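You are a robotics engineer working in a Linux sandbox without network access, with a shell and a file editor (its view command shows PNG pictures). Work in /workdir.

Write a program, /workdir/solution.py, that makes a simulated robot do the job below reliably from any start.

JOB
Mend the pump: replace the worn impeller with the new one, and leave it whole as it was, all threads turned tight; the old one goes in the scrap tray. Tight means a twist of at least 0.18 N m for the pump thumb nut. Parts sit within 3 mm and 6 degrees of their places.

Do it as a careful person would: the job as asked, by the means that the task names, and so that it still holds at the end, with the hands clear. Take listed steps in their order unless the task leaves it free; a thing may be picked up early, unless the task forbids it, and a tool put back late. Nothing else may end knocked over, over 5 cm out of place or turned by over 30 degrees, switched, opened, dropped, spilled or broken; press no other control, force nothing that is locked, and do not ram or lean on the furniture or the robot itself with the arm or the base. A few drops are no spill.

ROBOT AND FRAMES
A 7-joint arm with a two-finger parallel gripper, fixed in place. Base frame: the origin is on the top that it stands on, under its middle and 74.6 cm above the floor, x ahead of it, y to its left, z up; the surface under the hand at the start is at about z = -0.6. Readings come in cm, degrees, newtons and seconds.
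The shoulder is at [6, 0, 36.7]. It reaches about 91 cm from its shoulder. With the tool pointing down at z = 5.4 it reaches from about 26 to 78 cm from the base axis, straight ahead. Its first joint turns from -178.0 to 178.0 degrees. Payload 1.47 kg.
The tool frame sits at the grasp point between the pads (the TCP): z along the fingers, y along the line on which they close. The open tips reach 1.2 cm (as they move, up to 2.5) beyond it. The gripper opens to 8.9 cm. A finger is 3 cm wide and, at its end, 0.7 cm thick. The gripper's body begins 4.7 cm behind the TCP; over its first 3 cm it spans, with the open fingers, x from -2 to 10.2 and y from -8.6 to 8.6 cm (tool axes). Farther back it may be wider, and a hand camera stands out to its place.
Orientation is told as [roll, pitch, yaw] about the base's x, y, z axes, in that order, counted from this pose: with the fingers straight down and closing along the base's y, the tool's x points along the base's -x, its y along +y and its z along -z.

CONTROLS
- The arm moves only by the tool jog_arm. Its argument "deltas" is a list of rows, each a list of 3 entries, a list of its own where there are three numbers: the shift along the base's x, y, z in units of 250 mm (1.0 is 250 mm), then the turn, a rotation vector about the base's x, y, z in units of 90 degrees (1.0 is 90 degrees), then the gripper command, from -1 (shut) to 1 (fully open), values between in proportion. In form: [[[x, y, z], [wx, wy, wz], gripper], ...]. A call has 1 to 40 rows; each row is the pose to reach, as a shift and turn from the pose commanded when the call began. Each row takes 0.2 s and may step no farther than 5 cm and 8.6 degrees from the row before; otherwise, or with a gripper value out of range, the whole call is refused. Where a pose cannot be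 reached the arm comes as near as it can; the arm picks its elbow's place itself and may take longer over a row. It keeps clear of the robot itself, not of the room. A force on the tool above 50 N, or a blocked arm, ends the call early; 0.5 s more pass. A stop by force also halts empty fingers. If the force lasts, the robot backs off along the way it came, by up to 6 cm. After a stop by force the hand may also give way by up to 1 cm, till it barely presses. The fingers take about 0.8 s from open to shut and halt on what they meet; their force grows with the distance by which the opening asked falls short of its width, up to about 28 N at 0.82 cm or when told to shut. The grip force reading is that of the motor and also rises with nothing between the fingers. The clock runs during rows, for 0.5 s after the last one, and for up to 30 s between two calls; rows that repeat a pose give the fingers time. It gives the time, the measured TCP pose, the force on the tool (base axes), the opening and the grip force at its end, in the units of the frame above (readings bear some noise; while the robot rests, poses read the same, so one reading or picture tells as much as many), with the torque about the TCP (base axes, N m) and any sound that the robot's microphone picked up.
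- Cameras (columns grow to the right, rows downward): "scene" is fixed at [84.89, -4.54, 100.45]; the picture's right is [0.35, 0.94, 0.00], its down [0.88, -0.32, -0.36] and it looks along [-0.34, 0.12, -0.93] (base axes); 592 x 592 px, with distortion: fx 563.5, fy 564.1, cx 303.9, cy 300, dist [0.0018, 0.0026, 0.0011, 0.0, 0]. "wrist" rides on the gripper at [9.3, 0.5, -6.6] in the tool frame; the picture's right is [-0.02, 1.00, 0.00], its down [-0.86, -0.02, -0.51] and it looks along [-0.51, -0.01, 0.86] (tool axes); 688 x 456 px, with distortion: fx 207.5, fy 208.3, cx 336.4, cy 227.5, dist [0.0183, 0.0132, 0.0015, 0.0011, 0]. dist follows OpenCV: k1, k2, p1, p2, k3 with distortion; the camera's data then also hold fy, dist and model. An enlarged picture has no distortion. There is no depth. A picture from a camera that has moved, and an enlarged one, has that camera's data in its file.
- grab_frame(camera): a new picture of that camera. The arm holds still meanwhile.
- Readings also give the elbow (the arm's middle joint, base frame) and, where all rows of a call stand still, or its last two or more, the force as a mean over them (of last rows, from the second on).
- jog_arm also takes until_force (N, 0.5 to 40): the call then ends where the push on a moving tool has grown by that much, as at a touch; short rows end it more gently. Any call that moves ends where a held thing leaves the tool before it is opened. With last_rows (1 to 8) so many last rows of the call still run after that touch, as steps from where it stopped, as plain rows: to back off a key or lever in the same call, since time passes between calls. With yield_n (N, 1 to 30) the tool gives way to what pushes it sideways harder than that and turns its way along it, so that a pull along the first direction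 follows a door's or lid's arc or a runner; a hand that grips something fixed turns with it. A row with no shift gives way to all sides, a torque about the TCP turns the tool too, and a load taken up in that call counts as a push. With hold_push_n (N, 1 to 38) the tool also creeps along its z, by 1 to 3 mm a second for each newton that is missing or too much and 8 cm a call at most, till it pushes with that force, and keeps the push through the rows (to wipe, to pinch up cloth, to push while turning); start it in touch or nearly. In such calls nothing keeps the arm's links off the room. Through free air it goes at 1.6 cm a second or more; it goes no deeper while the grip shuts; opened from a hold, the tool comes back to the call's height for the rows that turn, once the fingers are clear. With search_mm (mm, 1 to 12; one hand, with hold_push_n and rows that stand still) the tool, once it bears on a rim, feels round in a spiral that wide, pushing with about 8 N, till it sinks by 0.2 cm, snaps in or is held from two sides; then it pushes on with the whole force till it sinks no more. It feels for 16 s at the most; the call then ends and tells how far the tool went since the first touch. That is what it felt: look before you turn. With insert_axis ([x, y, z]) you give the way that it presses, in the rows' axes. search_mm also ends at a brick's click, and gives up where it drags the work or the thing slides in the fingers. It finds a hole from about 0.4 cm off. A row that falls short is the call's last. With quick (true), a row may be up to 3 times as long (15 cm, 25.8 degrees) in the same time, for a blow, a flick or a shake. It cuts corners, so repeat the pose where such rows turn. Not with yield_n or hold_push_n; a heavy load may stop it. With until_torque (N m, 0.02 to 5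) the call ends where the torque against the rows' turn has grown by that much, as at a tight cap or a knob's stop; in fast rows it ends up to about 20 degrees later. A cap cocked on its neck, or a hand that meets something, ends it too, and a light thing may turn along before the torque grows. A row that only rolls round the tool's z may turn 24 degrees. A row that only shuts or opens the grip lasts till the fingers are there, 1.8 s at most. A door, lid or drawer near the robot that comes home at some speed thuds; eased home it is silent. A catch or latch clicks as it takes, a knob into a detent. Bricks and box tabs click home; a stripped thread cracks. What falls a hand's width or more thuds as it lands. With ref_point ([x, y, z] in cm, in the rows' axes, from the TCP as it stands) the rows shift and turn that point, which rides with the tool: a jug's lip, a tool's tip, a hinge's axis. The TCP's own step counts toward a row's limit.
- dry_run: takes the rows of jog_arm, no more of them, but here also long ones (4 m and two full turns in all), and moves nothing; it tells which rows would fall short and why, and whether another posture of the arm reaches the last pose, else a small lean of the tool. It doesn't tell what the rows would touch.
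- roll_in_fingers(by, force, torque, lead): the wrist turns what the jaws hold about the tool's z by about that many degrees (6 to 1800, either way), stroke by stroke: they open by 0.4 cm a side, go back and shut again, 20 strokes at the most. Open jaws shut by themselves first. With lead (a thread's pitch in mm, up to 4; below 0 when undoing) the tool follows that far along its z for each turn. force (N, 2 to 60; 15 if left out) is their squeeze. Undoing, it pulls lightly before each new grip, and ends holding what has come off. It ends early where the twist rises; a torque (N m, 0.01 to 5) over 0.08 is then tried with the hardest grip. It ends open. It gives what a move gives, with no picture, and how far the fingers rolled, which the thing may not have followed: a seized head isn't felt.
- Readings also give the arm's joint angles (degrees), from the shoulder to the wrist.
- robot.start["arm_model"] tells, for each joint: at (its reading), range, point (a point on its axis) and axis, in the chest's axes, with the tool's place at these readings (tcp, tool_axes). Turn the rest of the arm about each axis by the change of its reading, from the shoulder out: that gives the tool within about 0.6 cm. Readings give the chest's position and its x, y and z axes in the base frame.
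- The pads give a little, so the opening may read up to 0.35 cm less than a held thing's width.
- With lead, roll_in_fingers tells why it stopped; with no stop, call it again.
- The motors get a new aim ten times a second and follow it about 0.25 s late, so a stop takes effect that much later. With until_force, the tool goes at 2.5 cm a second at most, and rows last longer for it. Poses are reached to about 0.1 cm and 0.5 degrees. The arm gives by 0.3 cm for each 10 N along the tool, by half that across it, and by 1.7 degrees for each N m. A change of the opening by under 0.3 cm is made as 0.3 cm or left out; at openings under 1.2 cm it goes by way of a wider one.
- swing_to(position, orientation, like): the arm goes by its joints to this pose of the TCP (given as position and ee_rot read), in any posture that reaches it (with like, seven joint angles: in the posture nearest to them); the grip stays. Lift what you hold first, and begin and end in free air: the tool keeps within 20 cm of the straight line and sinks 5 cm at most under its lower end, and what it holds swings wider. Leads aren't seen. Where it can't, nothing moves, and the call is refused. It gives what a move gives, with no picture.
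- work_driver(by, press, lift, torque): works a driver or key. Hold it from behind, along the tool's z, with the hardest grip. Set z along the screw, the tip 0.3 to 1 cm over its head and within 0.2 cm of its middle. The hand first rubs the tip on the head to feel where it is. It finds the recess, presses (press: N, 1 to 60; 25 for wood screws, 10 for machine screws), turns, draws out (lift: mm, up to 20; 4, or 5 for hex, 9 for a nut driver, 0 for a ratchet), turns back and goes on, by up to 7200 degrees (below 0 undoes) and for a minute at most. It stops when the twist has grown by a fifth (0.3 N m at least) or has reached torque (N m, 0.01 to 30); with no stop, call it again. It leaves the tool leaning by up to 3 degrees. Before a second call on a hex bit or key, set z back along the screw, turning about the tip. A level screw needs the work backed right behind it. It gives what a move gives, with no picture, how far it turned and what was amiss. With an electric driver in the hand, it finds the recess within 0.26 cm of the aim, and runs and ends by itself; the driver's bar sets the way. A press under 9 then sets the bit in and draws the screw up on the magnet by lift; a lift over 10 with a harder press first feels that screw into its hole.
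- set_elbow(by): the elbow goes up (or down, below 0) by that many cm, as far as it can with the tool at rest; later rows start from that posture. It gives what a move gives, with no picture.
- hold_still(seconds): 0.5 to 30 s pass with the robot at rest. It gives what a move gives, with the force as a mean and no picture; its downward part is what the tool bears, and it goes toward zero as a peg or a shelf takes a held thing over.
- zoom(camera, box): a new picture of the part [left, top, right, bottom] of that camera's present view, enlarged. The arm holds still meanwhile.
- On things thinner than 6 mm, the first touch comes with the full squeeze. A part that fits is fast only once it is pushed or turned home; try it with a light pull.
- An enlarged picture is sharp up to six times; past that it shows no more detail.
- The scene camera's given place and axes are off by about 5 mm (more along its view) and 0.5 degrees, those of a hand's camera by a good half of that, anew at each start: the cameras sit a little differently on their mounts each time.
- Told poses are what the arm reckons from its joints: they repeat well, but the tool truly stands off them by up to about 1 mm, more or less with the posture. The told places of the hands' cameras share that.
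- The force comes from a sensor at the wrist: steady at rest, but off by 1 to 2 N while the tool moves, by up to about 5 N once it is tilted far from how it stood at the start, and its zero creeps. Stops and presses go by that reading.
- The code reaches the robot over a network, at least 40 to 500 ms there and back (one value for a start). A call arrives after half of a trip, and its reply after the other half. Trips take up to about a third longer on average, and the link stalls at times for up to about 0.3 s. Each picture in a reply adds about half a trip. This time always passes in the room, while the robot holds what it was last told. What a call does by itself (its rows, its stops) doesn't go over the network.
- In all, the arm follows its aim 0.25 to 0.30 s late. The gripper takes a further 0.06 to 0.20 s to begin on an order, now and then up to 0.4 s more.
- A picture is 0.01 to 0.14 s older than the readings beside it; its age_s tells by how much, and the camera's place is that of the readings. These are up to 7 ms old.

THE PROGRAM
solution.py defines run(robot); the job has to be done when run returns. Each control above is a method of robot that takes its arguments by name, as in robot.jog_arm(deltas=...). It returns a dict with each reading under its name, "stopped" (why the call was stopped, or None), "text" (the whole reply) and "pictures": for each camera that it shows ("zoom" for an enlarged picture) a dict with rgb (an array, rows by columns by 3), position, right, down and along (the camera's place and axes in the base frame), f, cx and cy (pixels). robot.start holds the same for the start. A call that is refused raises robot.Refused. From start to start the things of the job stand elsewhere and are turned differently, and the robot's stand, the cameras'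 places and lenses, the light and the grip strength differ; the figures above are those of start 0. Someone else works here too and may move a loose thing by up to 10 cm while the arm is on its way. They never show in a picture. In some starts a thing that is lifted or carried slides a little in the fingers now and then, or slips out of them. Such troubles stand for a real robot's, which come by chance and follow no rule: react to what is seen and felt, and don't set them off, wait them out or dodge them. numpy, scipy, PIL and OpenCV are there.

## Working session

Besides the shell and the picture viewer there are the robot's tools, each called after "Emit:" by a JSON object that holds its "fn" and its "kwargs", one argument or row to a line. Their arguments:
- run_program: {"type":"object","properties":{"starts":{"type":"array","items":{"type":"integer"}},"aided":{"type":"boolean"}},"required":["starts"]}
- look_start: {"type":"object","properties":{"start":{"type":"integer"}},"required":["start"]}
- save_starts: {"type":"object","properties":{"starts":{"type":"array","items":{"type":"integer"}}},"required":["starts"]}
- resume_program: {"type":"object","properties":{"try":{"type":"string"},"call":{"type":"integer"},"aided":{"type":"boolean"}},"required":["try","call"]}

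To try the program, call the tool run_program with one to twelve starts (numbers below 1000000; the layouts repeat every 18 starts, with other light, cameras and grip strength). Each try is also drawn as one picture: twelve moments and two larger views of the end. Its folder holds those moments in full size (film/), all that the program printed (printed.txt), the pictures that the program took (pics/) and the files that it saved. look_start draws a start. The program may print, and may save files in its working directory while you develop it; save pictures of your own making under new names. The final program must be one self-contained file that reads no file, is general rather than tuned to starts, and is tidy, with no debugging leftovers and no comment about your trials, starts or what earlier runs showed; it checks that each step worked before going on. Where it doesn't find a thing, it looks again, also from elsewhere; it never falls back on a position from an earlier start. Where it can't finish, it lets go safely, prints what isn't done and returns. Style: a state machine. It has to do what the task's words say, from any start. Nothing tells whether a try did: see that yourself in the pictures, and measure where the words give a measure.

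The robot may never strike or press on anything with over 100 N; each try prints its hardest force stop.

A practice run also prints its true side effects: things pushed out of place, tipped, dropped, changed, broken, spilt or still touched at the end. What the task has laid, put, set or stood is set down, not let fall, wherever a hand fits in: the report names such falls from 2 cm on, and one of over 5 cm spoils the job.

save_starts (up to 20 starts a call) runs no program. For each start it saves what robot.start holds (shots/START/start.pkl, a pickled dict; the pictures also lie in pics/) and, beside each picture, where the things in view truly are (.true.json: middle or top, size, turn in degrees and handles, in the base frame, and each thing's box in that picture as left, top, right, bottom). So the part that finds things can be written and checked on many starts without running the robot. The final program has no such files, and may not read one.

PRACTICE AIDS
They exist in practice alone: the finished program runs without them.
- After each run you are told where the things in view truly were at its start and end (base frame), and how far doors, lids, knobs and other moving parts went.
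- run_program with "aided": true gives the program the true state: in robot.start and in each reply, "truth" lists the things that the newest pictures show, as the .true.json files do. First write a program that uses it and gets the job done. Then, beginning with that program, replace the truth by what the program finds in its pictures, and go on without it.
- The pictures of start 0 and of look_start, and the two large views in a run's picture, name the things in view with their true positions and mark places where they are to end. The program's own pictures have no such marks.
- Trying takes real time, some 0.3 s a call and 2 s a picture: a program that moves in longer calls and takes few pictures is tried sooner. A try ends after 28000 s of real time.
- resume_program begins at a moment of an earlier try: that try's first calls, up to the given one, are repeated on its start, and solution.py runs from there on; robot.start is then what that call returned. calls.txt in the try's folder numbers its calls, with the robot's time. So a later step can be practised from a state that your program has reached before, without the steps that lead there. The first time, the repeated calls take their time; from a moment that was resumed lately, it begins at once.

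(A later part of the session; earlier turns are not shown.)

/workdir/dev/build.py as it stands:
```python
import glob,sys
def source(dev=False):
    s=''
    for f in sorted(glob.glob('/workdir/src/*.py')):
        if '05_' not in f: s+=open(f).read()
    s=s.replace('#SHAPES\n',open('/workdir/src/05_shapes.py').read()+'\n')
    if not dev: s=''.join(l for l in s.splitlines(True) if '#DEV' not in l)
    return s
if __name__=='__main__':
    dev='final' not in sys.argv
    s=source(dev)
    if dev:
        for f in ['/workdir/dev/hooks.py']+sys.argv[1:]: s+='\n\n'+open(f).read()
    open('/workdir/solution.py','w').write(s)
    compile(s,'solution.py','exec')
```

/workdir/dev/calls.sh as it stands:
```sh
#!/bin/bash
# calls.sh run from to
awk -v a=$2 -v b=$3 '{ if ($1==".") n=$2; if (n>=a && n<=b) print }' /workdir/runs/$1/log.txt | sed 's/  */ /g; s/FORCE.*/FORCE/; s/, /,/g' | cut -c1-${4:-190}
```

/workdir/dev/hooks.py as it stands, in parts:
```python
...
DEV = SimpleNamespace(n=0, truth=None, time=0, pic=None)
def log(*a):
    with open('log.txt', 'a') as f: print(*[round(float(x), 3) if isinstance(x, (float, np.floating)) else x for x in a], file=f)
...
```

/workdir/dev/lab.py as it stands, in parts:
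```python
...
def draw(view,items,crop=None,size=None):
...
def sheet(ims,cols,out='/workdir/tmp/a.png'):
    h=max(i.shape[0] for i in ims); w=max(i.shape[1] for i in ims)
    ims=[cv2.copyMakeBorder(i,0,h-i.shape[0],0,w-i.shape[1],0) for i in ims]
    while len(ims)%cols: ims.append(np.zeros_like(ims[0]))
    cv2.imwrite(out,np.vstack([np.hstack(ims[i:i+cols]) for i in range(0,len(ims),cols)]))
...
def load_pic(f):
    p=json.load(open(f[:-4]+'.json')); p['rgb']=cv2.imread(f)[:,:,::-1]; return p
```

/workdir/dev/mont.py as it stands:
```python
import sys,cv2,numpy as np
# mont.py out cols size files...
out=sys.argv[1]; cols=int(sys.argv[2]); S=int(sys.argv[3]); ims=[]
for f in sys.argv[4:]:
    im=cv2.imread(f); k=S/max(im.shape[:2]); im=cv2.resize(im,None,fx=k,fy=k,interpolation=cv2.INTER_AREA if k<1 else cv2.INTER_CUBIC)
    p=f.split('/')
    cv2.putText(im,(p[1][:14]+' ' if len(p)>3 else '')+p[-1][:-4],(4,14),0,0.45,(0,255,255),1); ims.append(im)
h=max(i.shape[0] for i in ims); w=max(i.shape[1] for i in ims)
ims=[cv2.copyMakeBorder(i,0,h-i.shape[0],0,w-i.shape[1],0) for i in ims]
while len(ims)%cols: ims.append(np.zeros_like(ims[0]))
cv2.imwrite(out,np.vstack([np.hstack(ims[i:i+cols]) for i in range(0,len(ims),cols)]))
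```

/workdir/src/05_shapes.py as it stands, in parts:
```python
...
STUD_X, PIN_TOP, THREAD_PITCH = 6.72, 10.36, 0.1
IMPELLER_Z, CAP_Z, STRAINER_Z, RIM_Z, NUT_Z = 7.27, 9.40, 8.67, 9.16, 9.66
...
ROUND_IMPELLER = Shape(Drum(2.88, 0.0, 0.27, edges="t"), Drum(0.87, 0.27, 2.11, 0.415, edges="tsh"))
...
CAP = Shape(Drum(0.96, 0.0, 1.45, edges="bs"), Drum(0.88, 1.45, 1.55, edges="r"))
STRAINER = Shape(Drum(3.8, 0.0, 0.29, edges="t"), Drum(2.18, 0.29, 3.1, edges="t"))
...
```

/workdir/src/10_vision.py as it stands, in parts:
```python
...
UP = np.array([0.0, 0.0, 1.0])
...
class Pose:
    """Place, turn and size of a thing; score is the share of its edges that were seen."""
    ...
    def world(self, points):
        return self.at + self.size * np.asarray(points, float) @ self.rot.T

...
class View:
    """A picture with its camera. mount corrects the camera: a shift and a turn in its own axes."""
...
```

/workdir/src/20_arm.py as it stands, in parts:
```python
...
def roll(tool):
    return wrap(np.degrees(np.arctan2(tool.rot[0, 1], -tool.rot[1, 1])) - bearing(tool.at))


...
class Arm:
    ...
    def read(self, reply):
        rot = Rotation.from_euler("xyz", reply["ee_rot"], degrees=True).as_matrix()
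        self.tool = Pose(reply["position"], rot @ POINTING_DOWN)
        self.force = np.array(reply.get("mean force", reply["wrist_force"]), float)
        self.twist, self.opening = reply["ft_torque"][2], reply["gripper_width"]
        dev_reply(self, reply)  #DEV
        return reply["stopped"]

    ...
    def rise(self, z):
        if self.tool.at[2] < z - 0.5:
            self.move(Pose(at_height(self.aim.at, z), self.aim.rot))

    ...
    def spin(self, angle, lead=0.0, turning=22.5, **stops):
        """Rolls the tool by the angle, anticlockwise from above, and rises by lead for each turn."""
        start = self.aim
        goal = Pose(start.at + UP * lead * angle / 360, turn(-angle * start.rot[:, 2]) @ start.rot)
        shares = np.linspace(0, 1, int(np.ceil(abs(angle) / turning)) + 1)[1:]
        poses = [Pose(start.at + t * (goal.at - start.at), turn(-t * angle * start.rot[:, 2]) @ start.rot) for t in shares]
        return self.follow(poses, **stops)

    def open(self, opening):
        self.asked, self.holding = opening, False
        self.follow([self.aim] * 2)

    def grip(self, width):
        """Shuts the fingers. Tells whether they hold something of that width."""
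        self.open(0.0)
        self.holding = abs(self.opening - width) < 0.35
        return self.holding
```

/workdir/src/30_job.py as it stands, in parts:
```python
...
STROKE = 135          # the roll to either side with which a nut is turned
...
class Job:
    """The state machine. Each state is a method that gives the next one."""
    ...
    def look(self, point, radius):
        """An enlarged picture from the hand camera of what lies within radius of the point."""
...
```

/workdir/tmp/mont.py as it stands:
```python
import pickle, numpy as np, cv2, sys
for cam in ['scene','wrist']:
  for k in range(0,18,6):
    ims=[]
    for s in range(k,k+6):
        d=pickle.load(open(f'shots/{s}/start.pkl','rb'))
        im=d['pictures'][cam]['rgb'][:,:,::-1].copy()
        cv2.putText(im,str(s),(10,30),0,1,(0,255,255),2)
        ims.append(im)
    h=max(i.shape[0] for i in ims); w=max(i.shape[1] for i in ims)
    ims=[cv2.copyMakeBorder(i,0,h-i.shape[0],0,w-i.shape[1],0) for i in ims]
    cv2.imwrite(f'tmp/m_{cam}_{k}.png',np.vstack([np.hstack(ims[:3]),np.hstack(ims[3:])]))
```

```bash
cd /workdir && for s in 0 12; do grep -A24 'STATE grip_fitted cover' runs/010_start$s/log.txt | head -32 | sed 's/  */ /g; s/FORCE.*/FORCE/; s/, /,/g' | cut -c1-170; echo; done; grep -A7 'STATE pull_off [sw][ho]' runs/010_start3/log.txt | sed 's/  */ /g; s/FORCE.*/FORCE/; s/, /,/g' | cut -c1-170; grep calibrated runs/010_*/log.txt
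```

```text
STATE grip_fitted cover call 135 t 246.2
 . 136 249.8 move<travel [39.56,9.13,19.86] [0.2,0.2,-164.8] F [0.0,0.0,0.1] T 0.01 w 6.44
 FIT 137 pump score 0.69 [44.2 10.34 -0.67] yaw 112.6 tilt 0.0 d(tool) [-0.22 0.03 -0. ] dyaw 0.2 TRUE [45.0,10.6,4.6] -67.0 0 [-0.6,9.8]
 . 138 253.8 move<travel [44.18,10.38,17.75] [0.0,-0.1,112.4] F [-0.4,0.4,0.4] T 0.01 w 6.44
 FIT 139 pump near score 0.64 [44.22 10.36 -0.67] yaw 112.8 tilt 0.0 d(tool) [-0. -0.03 0. ] dyaw 0.1 TRUE [45.0,10.6,4.6] -67.0 0 [-0.6,9.8]
 FIT 140 cover seated score 0.81 [44.22 10.32 8.67] yaw 112.7 tilt 0.0 d(tool) [ 0.03 0.01 -0.07] dyaw -0.0 TRUE [44.3,10.3,11.7] -67.0 0 [8.6,14.8]
 . 141 255.3 move<settle [44.31,10.34,17.76] [-0.1,-0.1,113.0] F [-0.3,0.2,0.1] T 0.01 w 6.44
 . 142 256.4 move<settle [44.21,10.38,17.75] [-0.1,-0.1,113.0] F [-0.4,0.4,0.3] T 0.0 w 6.44
 . 143 259.4 feel<take [44.22,10.35,11.83] [-0.1,0.0,112.9] F [0.1,0.4,0.4] T 0.01 w 6.44
 . 144 261.5 open<grip [44.24,10.36,11.86] [-0.1,0.0,112.9] F [0.1,0.5,0.6] T 0.02 w 5.64
 FIT 145 cover held score 0.83 [44.25 10.35 8.65] yaw 112.6 tilt 0.3 d(tool) [ 0.02 0.01 -0.06] dyaw -0.2 TRUE [44.3,10.3,11.7] -67.0 0 [8.6,14.8]
STATE pull_off cover call 145 t 261.5
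 . 146 263.6 feel<pull_off [44.2,10.31,13.6] [-0.1,0.0,112.9] F [0.1,0.2,-0.3] T 0.0 w 5.64
STATE choose cover call 146 t 263.6
STATE park cover call 146 t 263.6
 . 147 264.9 move<rise [44.22,10.35,19.86] [0.0,-0.1,112.9] F [-0.2,0.4,-0.4] T 0.0 w 5.64
 FIT 148 cover held score 0.82 [44.23 10.33 16.64] yaw 112.6 tilt 0.3 d(tool) [ 0.03 0. -0.05] dyaw -0.2 TRUE [44.3,10.3,19.7] -67.0 0 [16.7,22.8]
 . 149 269.9 move<travel [61.2,27.29,9.05] [-0.1,0.1,-150.1] F [0.0,0.3,-0.2] T 0.0 w 5.64
 . 150 273.0 feel<set_down [61.23,27.37,3.43] [-0.1,0.1,-150.1] F [0.0,0.3,0.0] T 0.02 w 5.64
 . 151 275.4 feel<set_down [61.3,27.39,2.68] [0.0,0.1,-150.1] F [-0.1,0.3,0.5] T -0.01 w 5.64 stopped in row 9: FORCE
 . 152 276.7 strain<feel [61.29,27.34,2.66] [0.0,0.2,-150.2] F [0.5,0.4,2.0] T 0.03 w 5.64
 . 153 277.6 ease<set_down [61.18,27.35,2.67] [-0.1,0.2,-150.2] F [0.0,0.0,1.2] T -0.01 w 5.64
set down at [61.19 27.36 -0.6 ] expected z -0.667
 . 154 278.9 open<set_down [61.25,27.33,2.63] [-0.1,0.2,-150.2] F [-0.1,0.2,0.3] T 0.0 w 6.56
STATE choose cover call 154 t 278.9

STATE grip_fitted cover call 157 t 275.8
 . 158 280.6 move<travel [40.2,3.19,19.73] [0.3,-0.1,-174.5] F [0.4,0.2,-0.2] T -0.01 w 6.47
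 FIT 159 pump score 0.82 [44.76 3.68 -0.78] yaw 31.7 tilt 0.0 d(tool) [-0.37 -0.07 0. ] dyaw -0.1 TRUE [44.4,4.4,4.4] 32.0 0 [-0.9,9.7]
 . 160 282.8 move<travel [44.7,3.68,17.73] [-0.1,-0.1,-148.4] F [0.5,0.1,-0.1] T -0.01 w 6.47
 FIT 161 pump near score 0.81 [44.78 3.68 -0.78] yaw 31.7 tilt 0.0 d(tool) [ 0.02 0.02 -0. ] dyaw -0.0 TRUE [44.4,4.4,4.4] 32.0 0 [-0.9,9.7]
 FIT 162 cover seated score 0.80 [44.76 3.67 8.56] yaw 31.7 tilt 0.0 d(tool) [-0.02 -0. 0.03] dyaw -0.0 TRUE [44.8,3.7,11.6] 32.0 0 [8.5,14.7]
 . 163 284.0 move<settle [44.81,3.64,17.76] [-0.1,-0.1,-148.4] F [0.3,0.0,0.1] T 0.0 w 6.47
 . 164 285.0 move<settle [44.8,3.65,17.75] [-0.1,-0.1,-148.4] F [0.3,-0.1,-0.1] T 0.0 w 6.47
 . 165 287.9 feel<take [44.8,3.67,11.89] [-0.1,-0.1,-148.4] F [0.5,0.2,0.0] T -0.01 w 6.47
 . 166 289.6 open<grip [44.77,3.67,11.88] [0.1,0.0,-148.4] F [0.1,0.1,0.1] T -0.01 w 5.72
 FIT 167 cover held score 0.85 [44.74 3.7 8.52] yaw 31.6 tilt 0.2 d(tool) [-0.02 -0.04 0.08] dyaw -0.0 TRUE [44.8,3.7,11.6] 32.0 0 [8.5,14.7]
STATE pull_off cover call 167 t 289.6
 . 168 291.5 feel<pull_off [44.78,3.66,13.6] [0.1,0.0,-148.4] F [0.1,0.2,-0.6] T 0.0 w 5.72
STATE choose cover call 168 t 291.5
STATE park cover call 168 t 291.5
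 . 169 292.7 move<rise [44.75,3.66,19.75] [0.1,0.0,-148.4] F [0.3,0.2,-0.6] T -0.01 w 5.72
 FIT 170 cover held score 0.87 [44.74 3.69 16.39] yaw 31.6 tilt 0.1 d(tool) [-0. -0.04 0.07] dyaw -0.0 TRUE [44.8,3.7,19.5] 32.0 0 [16.4,22.6]
 . 171 296.0 move<travel [59.78,-12.28,9.02] [0.0,0.5,165.1] F [0.4,0.0,-0.5] T -0.01 w 5.72
 . 172 299.0 feel<set_down [59.81,-12.26,3.32] [0.0,0.5,165.1] F [0.1,0.3,-0.6] T -0.02 w 5.72
 . 173 301.3 feel<set_down [59.89,-12.27,2.51] [0.1,0.3,165.1] F [0.5,0.1,-0.4] T -0.01 w 5.72 stopped in row 9: FORCE
 . 174 302.5 strain<feel [59.85,-12.25,2.51] [0.1,0.3,165.1] F [0.5,0.1,2.9] T -0.01 w 5.72
 . 175 303.2 ease<set_down [59.8,-12.27,2.51] [0.1,0.3,165.1] F [0.2,0.1,0.6] T -0.01 w 5.72
set down at [ 59.83 -12.28 -0.77] expected z -0.78
 . 176 304.4 open<set_down [59.81,-12.27,2.51] [0.1,0.3,165.1] F [0.4,0.0,-0.1] T -0.01 w 6.55
STATE choose cover call 176 t 304.4

STATE pull_off shaft cap call 194 t 333.6
 . 195 335.0 feel<pull_off [52.07,30.65,11.18] [-0.2,-0.1,-139.2] F [-0.1,-1.3,0.5] T 0.0 w 1.88 stopped in row 2: FORCE
 . 196 336.2 strain<feel [52.01,30.6,11.18] [-0.3,-0.2,-139.2] F [1.2,0.5,-9.3] T 0.01 w 1.88
 . 197 337.5 strain<feel [52.04,30.63,11.76] [-0.1,-0.3,-139.2] F [-3.4,-3.9,-1.4] T -0.01 w 1.88 heard: pop
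 . 198 338.9 feel<pull_off [52.1,30.73,12.64] [-0.2,-0.1,-139.2] F [-0.1,-0.5,-0.1] T -0.01 w 1.88
STATE choose shaft cap call 198 t 338.9
STATE park shaft cap call 198 t 338.9
 . 199 340.4 move<rise [52.08,30.72,19.73] [-0.2,-0.1,-139.3] F [0.1,-0.3,0.0] T 0.0 w 1.88
--
STATE pull_off worn impeller call 215 t 364.7
 . 216 366.1 feel<pull_off [51.91,30.53,9.93] [0.0,-0.2,-139.1] F [-2.7,-2.6,1.4] T 0.0 w 1.68 stopped in row 3: FORCE
 . 217 367.4 strain<feel [51.91,30.53,9.93] [0.0,-0.2,-139.2] F [0.6,-1.1,-9.5] T 0.0 w 1.68
 . 218 368.6 strain<feel [51.94,30.6,10.13] [0.1,-0.1,-139.1] F [-0.2,-1.6,-9.7] T 0.0 w 1.68
 . 219 369.9 strain<feel [51.95,30.59,10.31] [0.0,0.0,-139.1] F [0.1,-0.1,-9.8] T 0.0 w 1.68
 . 220 372.2 feel<pull_off [52.02,30.64,13.11] [0.1,0.1,-139.1] F [-0.1,-0.2,-0.1] T 0.0 w 1.68 stopped in row 8: FORCE
 . 221 373.4 strain<feel [51.97,30.6,13.13] [0.0,0.0,-139.2] F [0.4,-0.5,-0.4] T 0.01 w 1.68
 . 222 374.7 strain<feel [51.98,30.6,13.55] [0.0,0.0,-139.1] F [-0.1,-0.7,0.1] T 0.0 w 1.68
runs/010_start0/log.txt:calibrated [44.26 10.32 -0.67] 112.336 1.011 [ 0.    0.03  0.14 -0.03  0.39 -0.15] [-0.  -0.  -0.4]
runs/010_start12/log.txt:calibrated [45.2   3.76 -0.78] 31.616 1.024 [-0.13 -0.25 -0.56 -0.1  -0.28 -0.17] [0.   0.   0.81]
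runs/010_start3/log.txt:calibrated [52.08 30.66 -0.79] 130.236 0.977 [ 0.06  0.13  0.71 -0.16 -0.02 -0.37] [-0.   -0.   -0.55]
runs/010_start7/log.txt:calibrated [52.36 12.88 -0.41] 167.608 0.992 [-0.05 -0.05  0.03 -0.13  0.09 -0.01] [-0.   -0.   -0.04]
```

```bash
cd /workdir && dev/calls.sh 010_start0 154 163; echo; dev/calls.sh 010_start12 176 183; python3 dev/mont.py tmp/a.png 2 600 runs/010_start0/pics/15[68]_zoom.png runs/010_start12/pics/{178,180}_zoom.png; ls runs/010_start0/pics | tail -8
```

```text
 . 154 278.9 open<set_down [61.25,27.33,2.63] [-0.1,0.2,-150.2] F [-0.1,0.2,0.3] T 0.0 w 6.56
STATE choose cover call 154 t 278.9
STATE grip_fitted strainer call 154 t 278.9
 . 155 282.8 move<travel [39.35,9.09,19.82] [0.1,0.0,-164.8] F [0.1,0.5,-0.5] T 0.02 w 5.64
 FIT 156 pump score 0.66 [44.31 10.37 -0.67] yaw 112.7 tilt 0.0 d(tool) [0.09 0.01 0. ] dyaw -0.0 TRUE [45.0,10.6,4.6] -67.0 0 [-0.6,9.8]
 . 157 285.0 move<travel [44.33,10.33,14.51] [-0.1,0.3,-172.4] F [-0.2,0.4,-0.4] T 0.01 w 5.64
 FIT 158 pump near score 0.24 [44.27 10.32 -0.67] yaw 112.6 tilt 0.0 d(tool) [-0.05 0.04 -0. ] dyaw -0.1 TRUE [45.0,10.6,4.6] -67.0 0 [-0.6,9.8]
TROUBLE the pump has moved
STATE regroup strainer call 158 t 285.0
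 . 159 286.3 open<regroup [44.34,10.33,14.49] [-0.1,0.3,-172.4] F [0.2,0.2,-0.5] T 0.01 w 5.64
 . 160 287.7 move<rise [44.4,10.3,19.89] [-0.1,0.3,-172.4] F [-0.6,0.3,-0.1] T 0.01 w 5.64
STATE choose strainer call 160 t 287.7
STATE grip_fitted strainer call 160 t 287.7
 . 161 288.9 move<travel [39.45,9.1,19.82] [0.0,-0.3,-164.8] F [0.1,0.3,-0.3] T 0.01 w 5.64
 FIT 162 pump score 0.68 [44.28 10.37 -0.67] yaw 112.7 tilt 0.0 d(tool) [-0.04 -0. 0. ] dyaw -0.1 TRUE [45.0,10.6,4.6] -67.0 0 [-0.6,9.8]
 . 163 291.1 move<travel [44.3,10.35,14.5] [-0.1,0.1,-172.4] F [-0.1,0.2,-0.4] T 0.02 w 5.64
 FIT 164 pump near score 0.26 [44.26 10.34 -0.67] yaw 112.6 tilt 0.0 d(tool) [-0.03 0.03 -0. ] dyaw -0.1 TRUE [45.0,10.6,4.6] -67.0 0 [-0.6,9.8]
TROUBLE the pump has moved
STATE regroup strainer call 164 t 291.1

 . 176 304.4 open<set_down [59.81,-12.27,2.51] [0.1,0.3,165.1] F [0.4,0.0,-0.1] T -0.01 w 6.55
STATE choose cover call 176 t 304.4
STATE grip_fitted strainer call 176 t 304.4
 . 177 308.0 move<travel [39.78,3.2,19.71] [-0.1,0.0,-174.7] F [0.4,0.0,-0.7] T 0.0 w 5.72
 FIT 178 pump score 0.64 [44.8 3.67 -0.78] yaw 31.7 tilt 0.0 d(tool) [ 0.02 0.01 -0. ] dyaw 0.1 TRUE [44.4,4.4,4.4] 32.0 0 [-0.9,9.7]
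 . 179 310.0 move<travel [44.78,3.69,14.52] [0.1,0.0,-178.2] F [0.5,0.1,-0.6] T 0.01 w 5.72
 FIT 180 pump near score 0.31 [44.84 3.71 -0.78] yaw 31.7 tilt 0.0 d(tool) [ 0.04 -0.04 -0. ] dyaw -0.0 TRUE [44.4,4.4,4.4] 32.0 0 [-0.9,9.7]
TROUBLE the pump has moved
STATE regroup strainer call 180 t 310.0
 . 181 311.0 open<regroup [44.78,3.7,14.55] [0.1,0.0,-178.2] F [0.7,0.1,-0.7] T 0.01 w 5.72
 . 182 312.2 move<rise [44.77,3.72,19.75] [0.1,0.0,-178.2] F [0.4,0.3,-0.3] T -0.01 w 5.72
STATE choose strainer call 182 t 312.2
STATE grip_fitted strainer call 182 t 312.2
 . 183 313.4 move<travel [39.85,3.12,19.68] [0.1,0.0,-174.9] F [0.4,0.3,-0.6] T -0.01 w 5.72
 FIT 184 pump score 0.65 [44.83 3.65 -0.78] yaw 31.8 tilt 0.0 d(tool) [0.02 0.02 0. ] dyaw 0.0 TRUE [44.4,4.4,4.4] 32.0 0 [-0.9,9.7]
196_zoom.json
196_zoom.png
198_zoom.json
198_zoom.png
203_zoom.json
203_zoom.png
205_zoom.json
205_zoom.png[ WARN:0@0.008] global loadsave.cpp:275 findDecoder imread_('runs/010_start0/pics/15[68]_zoom.png'): can't open/read file: check file path/integrity
Traceback (most recent call last):
  File "/workdir/dev/mont.py", line 5, in <module>
    im=cv2.imread(f); k=S/max(im.shape[:2]); im=cv2.resize(im,None,fx=k,fy=k,interpolation=cv2.INTER_AREA if k<1 else cv2.INTER_CUBIC)
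                              ^^^^^^^^
AttributeError: 'NoneType' object has no attribute 'shape'
```

View /workdir/runs/010_start0/film.png

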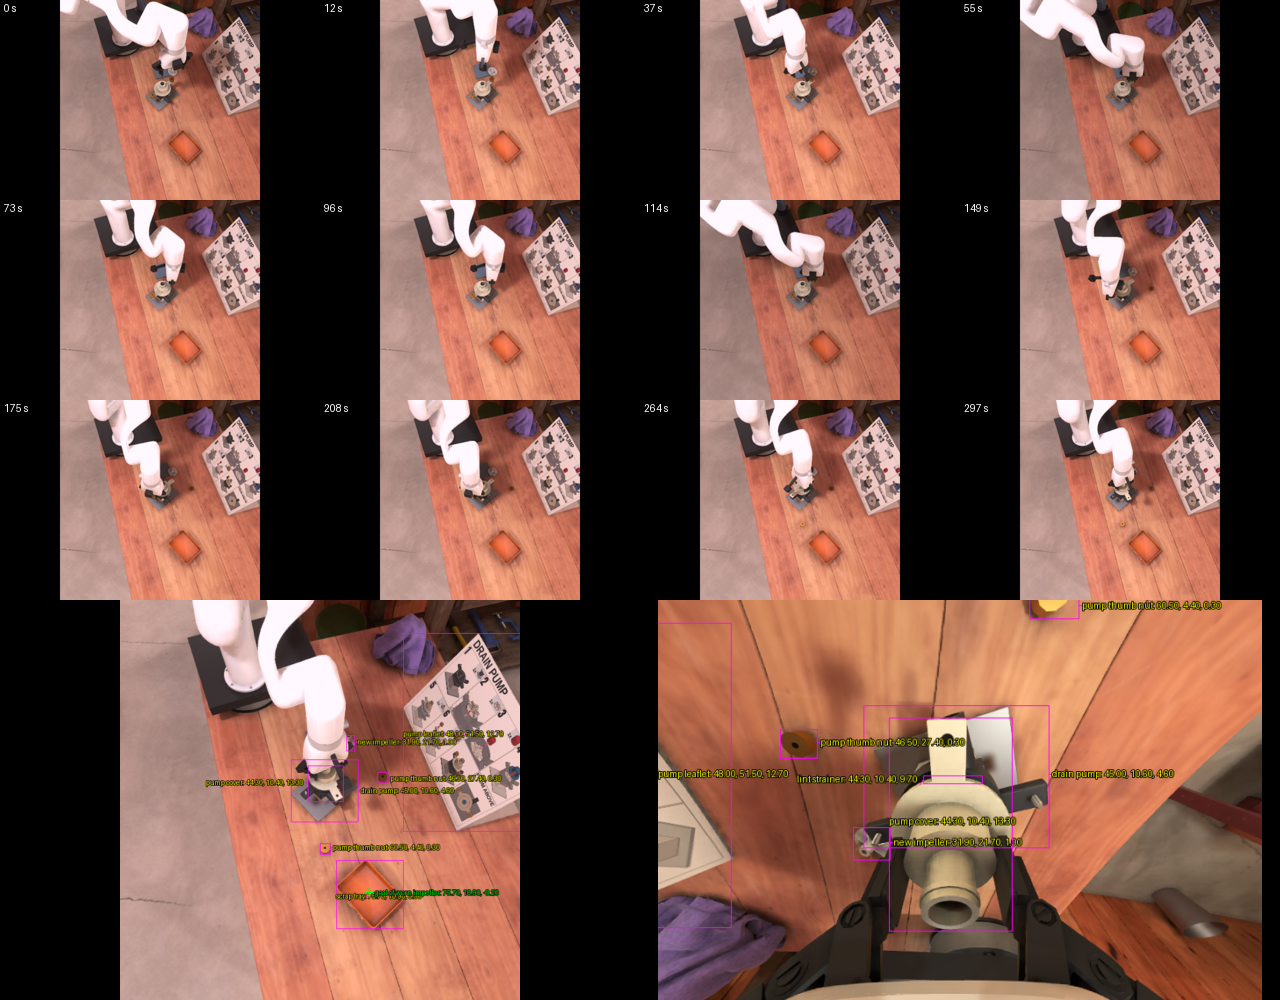

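```bash
cd /workdir && cat >> dev/lab.py <<'E'
def unp(f):
    out=[]
    with open(f,'rb') as h:
        while True:
            try: out.append(pickle.load(h))
            except EOFError: return out
def PP(t): return None if t is None else Pose(*t)
class Run:
    def __init__(s,name):
        s.d='/workdir/runs/'+name; s.looks={l['n']:l for l in unp(s.d+'/looks.pkl')}; s.fits=unp(s.d+'/fits.pkl')
        fs=sorted(glob.glob(s.d+'/pics/*_zoom.png'),key=lambda f:int(f.split('/')[-1].split('_')[0]))
        for l,f in zip(s.looks.values(),fs[len(fs)-len(s.looks):]): l['file']=f
    def view(s,n):
        l=s.looks[n]; return View(load_pic(l['file']),l['mount'],PP(l['tool']),l['opening'])
    def tagged(s,*tags): return [(s.view(f['n']),PP(f['pose']),f) for f in s.fits if f['tag'] in tags]
E
cat > tmp/t5.py <<'E'
exec(open('/workdir/dev/lab.py').read())
ims=[]
for r in ('010_start7','010_start3'):
    R=Run(r)
    for v,p,f in R.tagged('shaft cap seated','shaft cap near','shaft cap held')[:4]: ims.append(draw(v,[(CAP,p)],1.6,360))
    for v,p,f in R.tagged('strainer seated','strainer held')[:2]: ims.append(draw(v,[(STRAINER,p)],1.2,360))
    for v,p,f in R.tagged('worn impeller seated')[:1]: ims.append(draw(v,[(ROUND_IMPELLER,p)],1.3,360))
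sheet(ims[:12],4)
E
python3 tmp/t5.py
```

```text
(no output)
```

View /workdir/tmp/a.png

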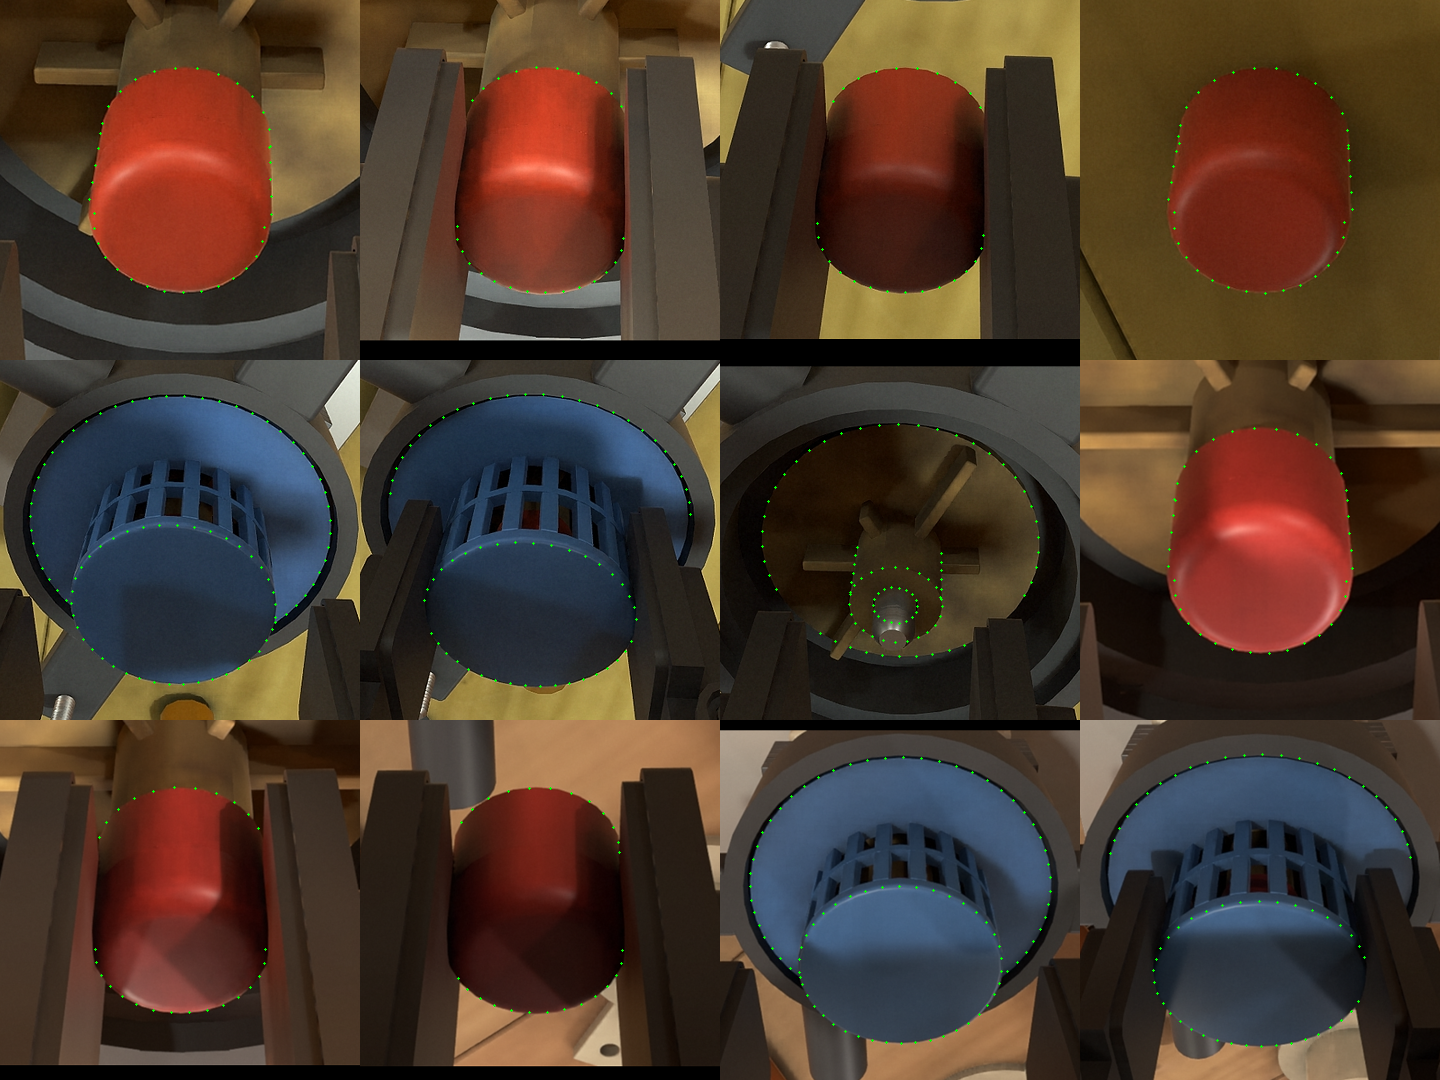

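```bash
cd /workdir && cat > dev/x1.py <<'E'
def exp_nut(self):
    part, arm = self.part, self.arm
    W = part.width * self.pump.size
    def regrip(angle):
        arm.open(W + .8); arm.spin(angle - roll(arm.aim)); z = arm.twist; arm.grip(W); return z
    def tr():
        self.look(self.pump.world(UP*RIM_Z), 9); log('TR', [(t['name'], t['yaw']) for t in DEV.truth if 'nut' in t['name'] or 'drain pump' in t['name'] or 'cover' in t['name']])
    for i in range(3):
        zero = regrip(STROKE)
        if arm.spin(-200, THREAD_PITCH, turning=7, until_torque=0.1): break
    tr()
    T = []
    for i in range(30):
        arm.spin(-2); T.append(round(arm.twist - zero, 2))
        if i % 5 == 4: tr()
        if T[-1] > (0.26 if part is self.nuts[0] else 1.0): break
    log('TIGHTEN', T); tr()
    zero = regrip(0); T = []
    for i in range(14):
        arm.spin(1.5); T.append(round(arm.twist - zero, 2))
    log('LOOSEN', T); tr()
    arm.open(W + .8); arm.rise(self.ceiling)
    if part is self.nuts[0]:
        self.part = self.nuts[1]
        return self.grip_fitted
Job.unscrew = exp_nut
E
python3 dev/build.py dev/x1.py
```

```text
(no output)
```

Emit:
{"fn": "run_program", "kwargs": {
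  "starts": [0,3,9,12],
  "aided": true
}}

```text
start 0: the program ran to its end; ended at 202 s after 145 calls; force stops 0; side effects: none; picture: runs/011_start0/film.png
truly, at the start (base frame, cm): drain pump middle [45.0, 10.6, 4.6], turned -68.0 degrees; new impeller middle [31.9, 21.7, 1.0], turned -60.0 degrees; lint strainer middle [44.3, 10.3, 9.7], turned -68.0 degrees; pump cover middle [44.3, 10.3, 11.7], turned -68.0 degrees; pump thumb nut middle [41.7, 16.6, 10.1], turned -13.0 degrees; pump thumb nut middle [46.9, 4.1, 10.1], turned 61.0 degrees; drainer scrap top [75.7, 10.9, -0.2], turned 22.0 degrees; spare part board middle [29.0, 15.9, -0.2], turned -4.0 degrees; scrap tray middle [75.7, 10.9, 0.9], turned 22.0 degrees; pump leaflet middle [48.0, 51.5, 12.7], turned -4.0 degrees
truly, at the end (base frame, cm): drain pump middle [45.0, 10.6, 4.6], turned -68.0 degrees; new impeller middle [31.9, 21.7, 1.0], turned -60.0 degrees; pump cover middle [44.3, 10.3, 11.7], turned -68.0 degrees; pump thumb nut middle [41.7, 16.6, 10.0], turned -66.0 degrees; pump thumb nut middle [46.9, 4.0, 10.0], turned -88.0 degrees; drainer scrap top [75.7, 10.9, -0.2], turned 22.0 degrees; spare part board middle [29.0, 15.9, -0.2], turned -4.0 degrees; scrap tray middle [75.7, 10.9, 0.9], turned 22.0 degrees

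start 3: the program ran to its end; ended at 183 s after 138 calls; force stops 0; side effects: none; picture: runs/011_start3/film.png
truly, at the start (base frame, cm): drain pump middle [51.5, 30.2, 4.3], turned 130.0 degrees; new impeller middle [73.4, 21.2, 1.0], turned -105.0 degrees; lint strainer middle [52.1, 30.7, 9.2], turned 130.0 degrees; pump cover middle [52.1, 30.7, 11.1], turned 130.0 degrees; pump thumb nut middle [56.3, 25.7, 9.6], turned -130.0 degrees; pump thumb nut middle [47.8, 35.7, 9.5], turned 1.0 degrees; drainer scrap top [31.3, 31.2, -0.4], turned 152.0 degrees; scrap tray middle [31.3, 31.2, 0.7], turned 152.0 degrees
truly, at the end (base frame, cm): drain pump middle [51.5, 30.2, 4.3], turned 130.0 degrees; new impeller middle [73.4, 21.2, 1.0], turned -105.0 degrees; lint strainer middle [52.1, 30.7, 9.2], turned 130.0 degrees; pump cover middle [52.1, 30.7, 11.1], turned 130.0 degrees; pump thumb nut middle [56.3, 25.7, 9.4], turned 113.0 degrees; pump thumb nut middle [47.8, 35.7, 9.4], turned 129.0 degrees; drainer scrap top [31.3, 31.2, -0.4], turned 152.0 degrees; spare part board middle [72.5, 23.6, -0.4], turned 175.0 degrees; scrap tray middle [31.3, 31.2, 0.7], turned 152.0 degrees; pump leaflet middle [52.7, -8.8, 12.5], turned 174.0 degrees

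start 9: the program ran to its end; ended at 309 s after 173 calls; force stops 0; side effects: none; picture: runs/011_start9/film.png
truly, at the start (base frame, cm): drain pump middle [40.6, 2.6, 4.7], turned 34.0 degrees; new impeller middle [22.2, 10.2, 1.4], turned 42.0 degrees; lint strainer middle [41.0, 2.0, 9.5], turned 34.0 degrees; pump cover middle [41.0, 2.0, 11.4], turned 34.0 degrees; pump thumb nut middle [35.6, -1.6, 10.0], turned 131.0 degrees; pump thumb nut middle [46.4, 5.6, 10.0], turned 78.0 degrees; drainer scrap top [62.6, 11.0, 0.1], turned 18.0 degrees; scrap tray middle [62.6, 11.0, 1.2], turned 18.0 degrees; spare part board middle [21.9, 11.0, 0.1], turned 2.0 degrees
truly, at the end (base frame, cm): drain pump middle [40.6, 2.7, 4.7], turned 34.0 degrees; new impeller middle [22.2, 10.2, 1.4], turned 42.0 degrees; lint strainer middle [41.0, 2.0, 9.5], turned 34.0 degrees; pump cover middle [41.1, 2.0, 11.4], turned 34.0 degrees; pump thumb nut middle [35.6, -1.6, 9.8], turned -140.0 degrees; pump thumb nut middle [46.4, 5.7, 9.8], turned 151.0 degrees; drainer scrap top [62.6, 11.0, 0.1], turned 18.0 degrees; spare part board middle [21.9, 11.0, 0.1], turned 2.0 degrees; scrap tray middle [62.6, 11.0, 1.2], turned 18.0 degrees

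start 12: the program ran to its end; ended at 130 s after 127 calls; force stops 0; side effects: none; picture: runs/011_start12/film.png
truly, at the start (base frame, cm): drain pump middle [44.8, 4.5, 4.4], turned 32.0 degrees; new impeller middle [20.4, 7.8, 1.0], turned -123.0 degrees; lint strainer middle [45.2, 3.8, 9.6], turned 32.0 degrees; pump cover middle [45.2, 3.8, 11.6], turned 32.0 degrees; pump thumb nut middle [39.3, 0.1, 9.9], turned 32.0 degrees; pump thumb nut middle [51.1, 7.4, 9.9], turned 32.0 degrees; drainer scrap top [69.5, 8.9, -0.5], turned -36.0 degrees; spare part board middle [20.9, 10.9, -0.5], turned -20.0 degrees
truly, at the end (base frame, cm): drain pump middle [44.8, 4.5, 4.4], turned 32.0 degrees; new impeller middle [20.4, 7.8, 1.0], turned -123.0 degrees; lint strainer middle [45.2, 3.8, 9.6], turned 32.0 degrees; pump cover middle [45.2, 3.8, 11.6], turned 32.0 degrees; pump thumb nut middle [39.3, 0.1, 9.9], turned 15.0 degrees; pump thumb nut middle [51.1, 7.4, 9.9], turned 44.0 degrees; drainer scrap top [69.5, 8.9, -0.5], turned -36.0 degrees; spare part board middle [20.9, 10.9, -0.5], turned -20.0 degrees; scrap tray middle [69.5, 8.9, 0.6], turned -36.0 degrees
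```

```bash
cd /workdir && for s in 0 3 9 12; do echo == $s; grep -E '^(TR|TIGH|LOOS)|heard' runs/011_start$s/log.txt | sed "s/('pump thumb nut', /N/g; s/('drain pump', /P/; s/('pump cover', /C/; s/\.0)//g" | cut -c1-220; done
```

```text
== 0
TR [P-68, C-68, N-65, N61]
TR [P-68, C-68, N-74, N61]
TIGHTEN [0.16, 0.19, 0.03, 0.12, 0.14, 0.32]
TR [P-68, C-68, N-76, N61]
LOOSEN [-0.08, -0.03, -0.05, -0.03, 0.04, 0.04, -0.12, -0.27, -0.23, -0.04, -0.2, -0.01, 0.05, 0.0]
TR [P-67, C-68, N-66, N61]
TR [P-68, C-68, N-66, N-61]
TR [P-68, C-68, N-66, N-70]
TR [P-68, C-68, N-66, N-79]
TR [P-68, C-68, N-66, N-87]
TR [P-68, C-68, N-66, N-90]
TR [P-68, C-68, N-66, N-91]
TR [P-68, C-68, N-66, N-92]
TIGHTEN [0.12, 0.13, 0.1, 0.06, 0.15, 0.23, 0.06, 0.23, 0.12, 0.4, 0.32, 0.35, 0.34, 0.35, 0.55, 0.62, 0.49, 0.46, 0.45, 0.3, 0.4, 0.35, 0.35, 0.22, 0.23, 0.26, 0.25, 0.23, 0.0, 0.15]
TR [P-68, C-68, N-66, N-92]
LOOSEN [-0.15, -0.1, -0.07, -0.07, -0.04, -0.03, 0.03, 0.03, 0.1, -0.27, -0.4, -0.49, -0.44, -0.3]
TR [P-68, C-68, N-66, N-88]
== 3
TR [P130, C130, N-130, N127]
TIGHTEN [0.26, 0.26, 0.35]
TR [P130, C130, N-130, N121]
LOOSEN [-0.1, -0.06, -0.02, -0.03, -0.01, 0.04, 0.1, -0.13, -0.26, -0.28, -0.19, -0.22, -0.18, -0.18]
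TR [P130, C130, N-130, N128]
TR [P130, C130, N133, N129]
TR [P130, C130, N123, N129]
TR [P130, C130, N114, N129]
TR [P130, C130, N109, N129]
TR [P130, C130, N107, N129]
TR [P130, C130, N107, N129]
TR [P130, C130, N106, N129]
TIGHTEN [0.14, 0.21, 0.24, 0.27, 0.15, 0.07, 0.15, 0.21, 0.4, 0.49, 0.5, 0.55, 0.59, 0.45, 0.34, 0.39, 0.4, 0.35, 0.3, 0.34, 0.27, 0.3, 0.24, 0.25, 0.21, 0.18, 0.16, 0.11, 0.1, 0.07]
TR [P130, C130, N107, N129]
LOOSEN [-0.08, -0.04, -0.01, -0.01, 0.05, 0.06, -0.14, -0.17, -0.28, -0.33, -0.5, -0.26, -0.45, -0.24]
TR [P130, C130, N113, N129]
== 9
TR [P34, C34, N131, N-168]
TR [P34, C34, N131, N-178]
TR [P34, C34, N131, N172]
TR [P34, C34, N131, N162]
TR [P34, C34, N131, N152]
TR [P34, C34, N131, N142]
TR [P34, C34, N131, N132]
TIGHTEN [0.05, 0.04, 0.04, 0.04, 0.05, 0.04, 0.05, 0.05, 0.04, 0.04, 0.04, 0.04, 0.04, 0.05, 0.05, 0.04, 0.04, 0.03, 0.03, 0.05, 0.03, 0.05, 0.04, 0.03, 0.05, 0.04, 0.04, 0.03, 0.04, 0.04]
TR [P34, C34, N131, N132]
LOOSEN [-0.01, 0.0, 0.0, 0.02, 0.02, -0.01, 0.0, 0.02, 0.01, 0.02, 0.01, 0.01, 0.0, 0.01]
TR [P34, C34, N131, N151]
TR [P34, C34, N-110, N151]
TR [P34, C34, N-120, N151]
TR [P34, C34, N-129, N151]
TR [P34, C34, N-139, N151]
TR [P34, C34, N-149, N151]
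TR [P34, C34, N-159, N151]
TR [P34, C34, N-168, N151]
TIGHTEN [0.01, 0.0, 0.02, 0.01, 0.0, 0.01, 0.0, 0.01, 0.0, 0.0, 0.0, 0.0, 0.01, 0.0, -0.01, 0.0, -0.01, 0.0, 0.01, 0.0, 0.0, 0.02, 0.0, 0.01, 0.01, 0.0, -0.01, -0.01, -0.02, 0.01]
TR [P34, C34, N-168, N151]
LOOSEN [0.0, 0.03, -0.03, 0.02, -0.01, -0.01, 0.0, -0.03, -0.02, -0.01, 0.0, 0.0, -0.01, -0.02]
TR [P34, C34, N-140, N151]
== 12
TR [P32, C32, N32, N31]
TR [P32, C32, N32, N22]
TIGHTEN [0.16, 0.13, 0.24, 0.18, 0.31]
TR [P32, C32, N32, N22]
LOOSEN [-0.24, -0.04, -0.2, -0.18, -0.07, -0.05, -0.09, -0.01, 0.02, -0.02, 0.04, -0.06, -0.06, -0.04]
TR [P32, C32, N32, N44]
TR [P32, C32, N27, N44]
TR [P32, C32, N17, N44]
TR [P32, C32, N15, N44]
TR [P32, C32, N14, N44]
TR [P32, C32, N13, N44]
TR [P32, C32, N13, N44]
TR [P32, C32, N12, N44]
TIGHTEN [0.12, 0.12, 0.19, 0.41, 0.42, 0.35, 0.35, 0.39, 0.35, 0.32, 0.35, 0.35, 0.23, 0.29, 0.23, 0.15, 0.22, 0.19, 0.12, 0.02, 0.08, 0.05, 0.05, 0.02, -0.06, 0.05, 0.3, 0.47, 0.48, 0.48]
TR [P32, C32, N12, N44]
LOOSEN [-0.25, -0.3, -0.35, -0.35, -0.27, -0.23, -0.29, -0.18, -0.21, -0.18, -0.21, -0.18, -0.2, -0.13]
TR [P32, C32, N15, N44]
```

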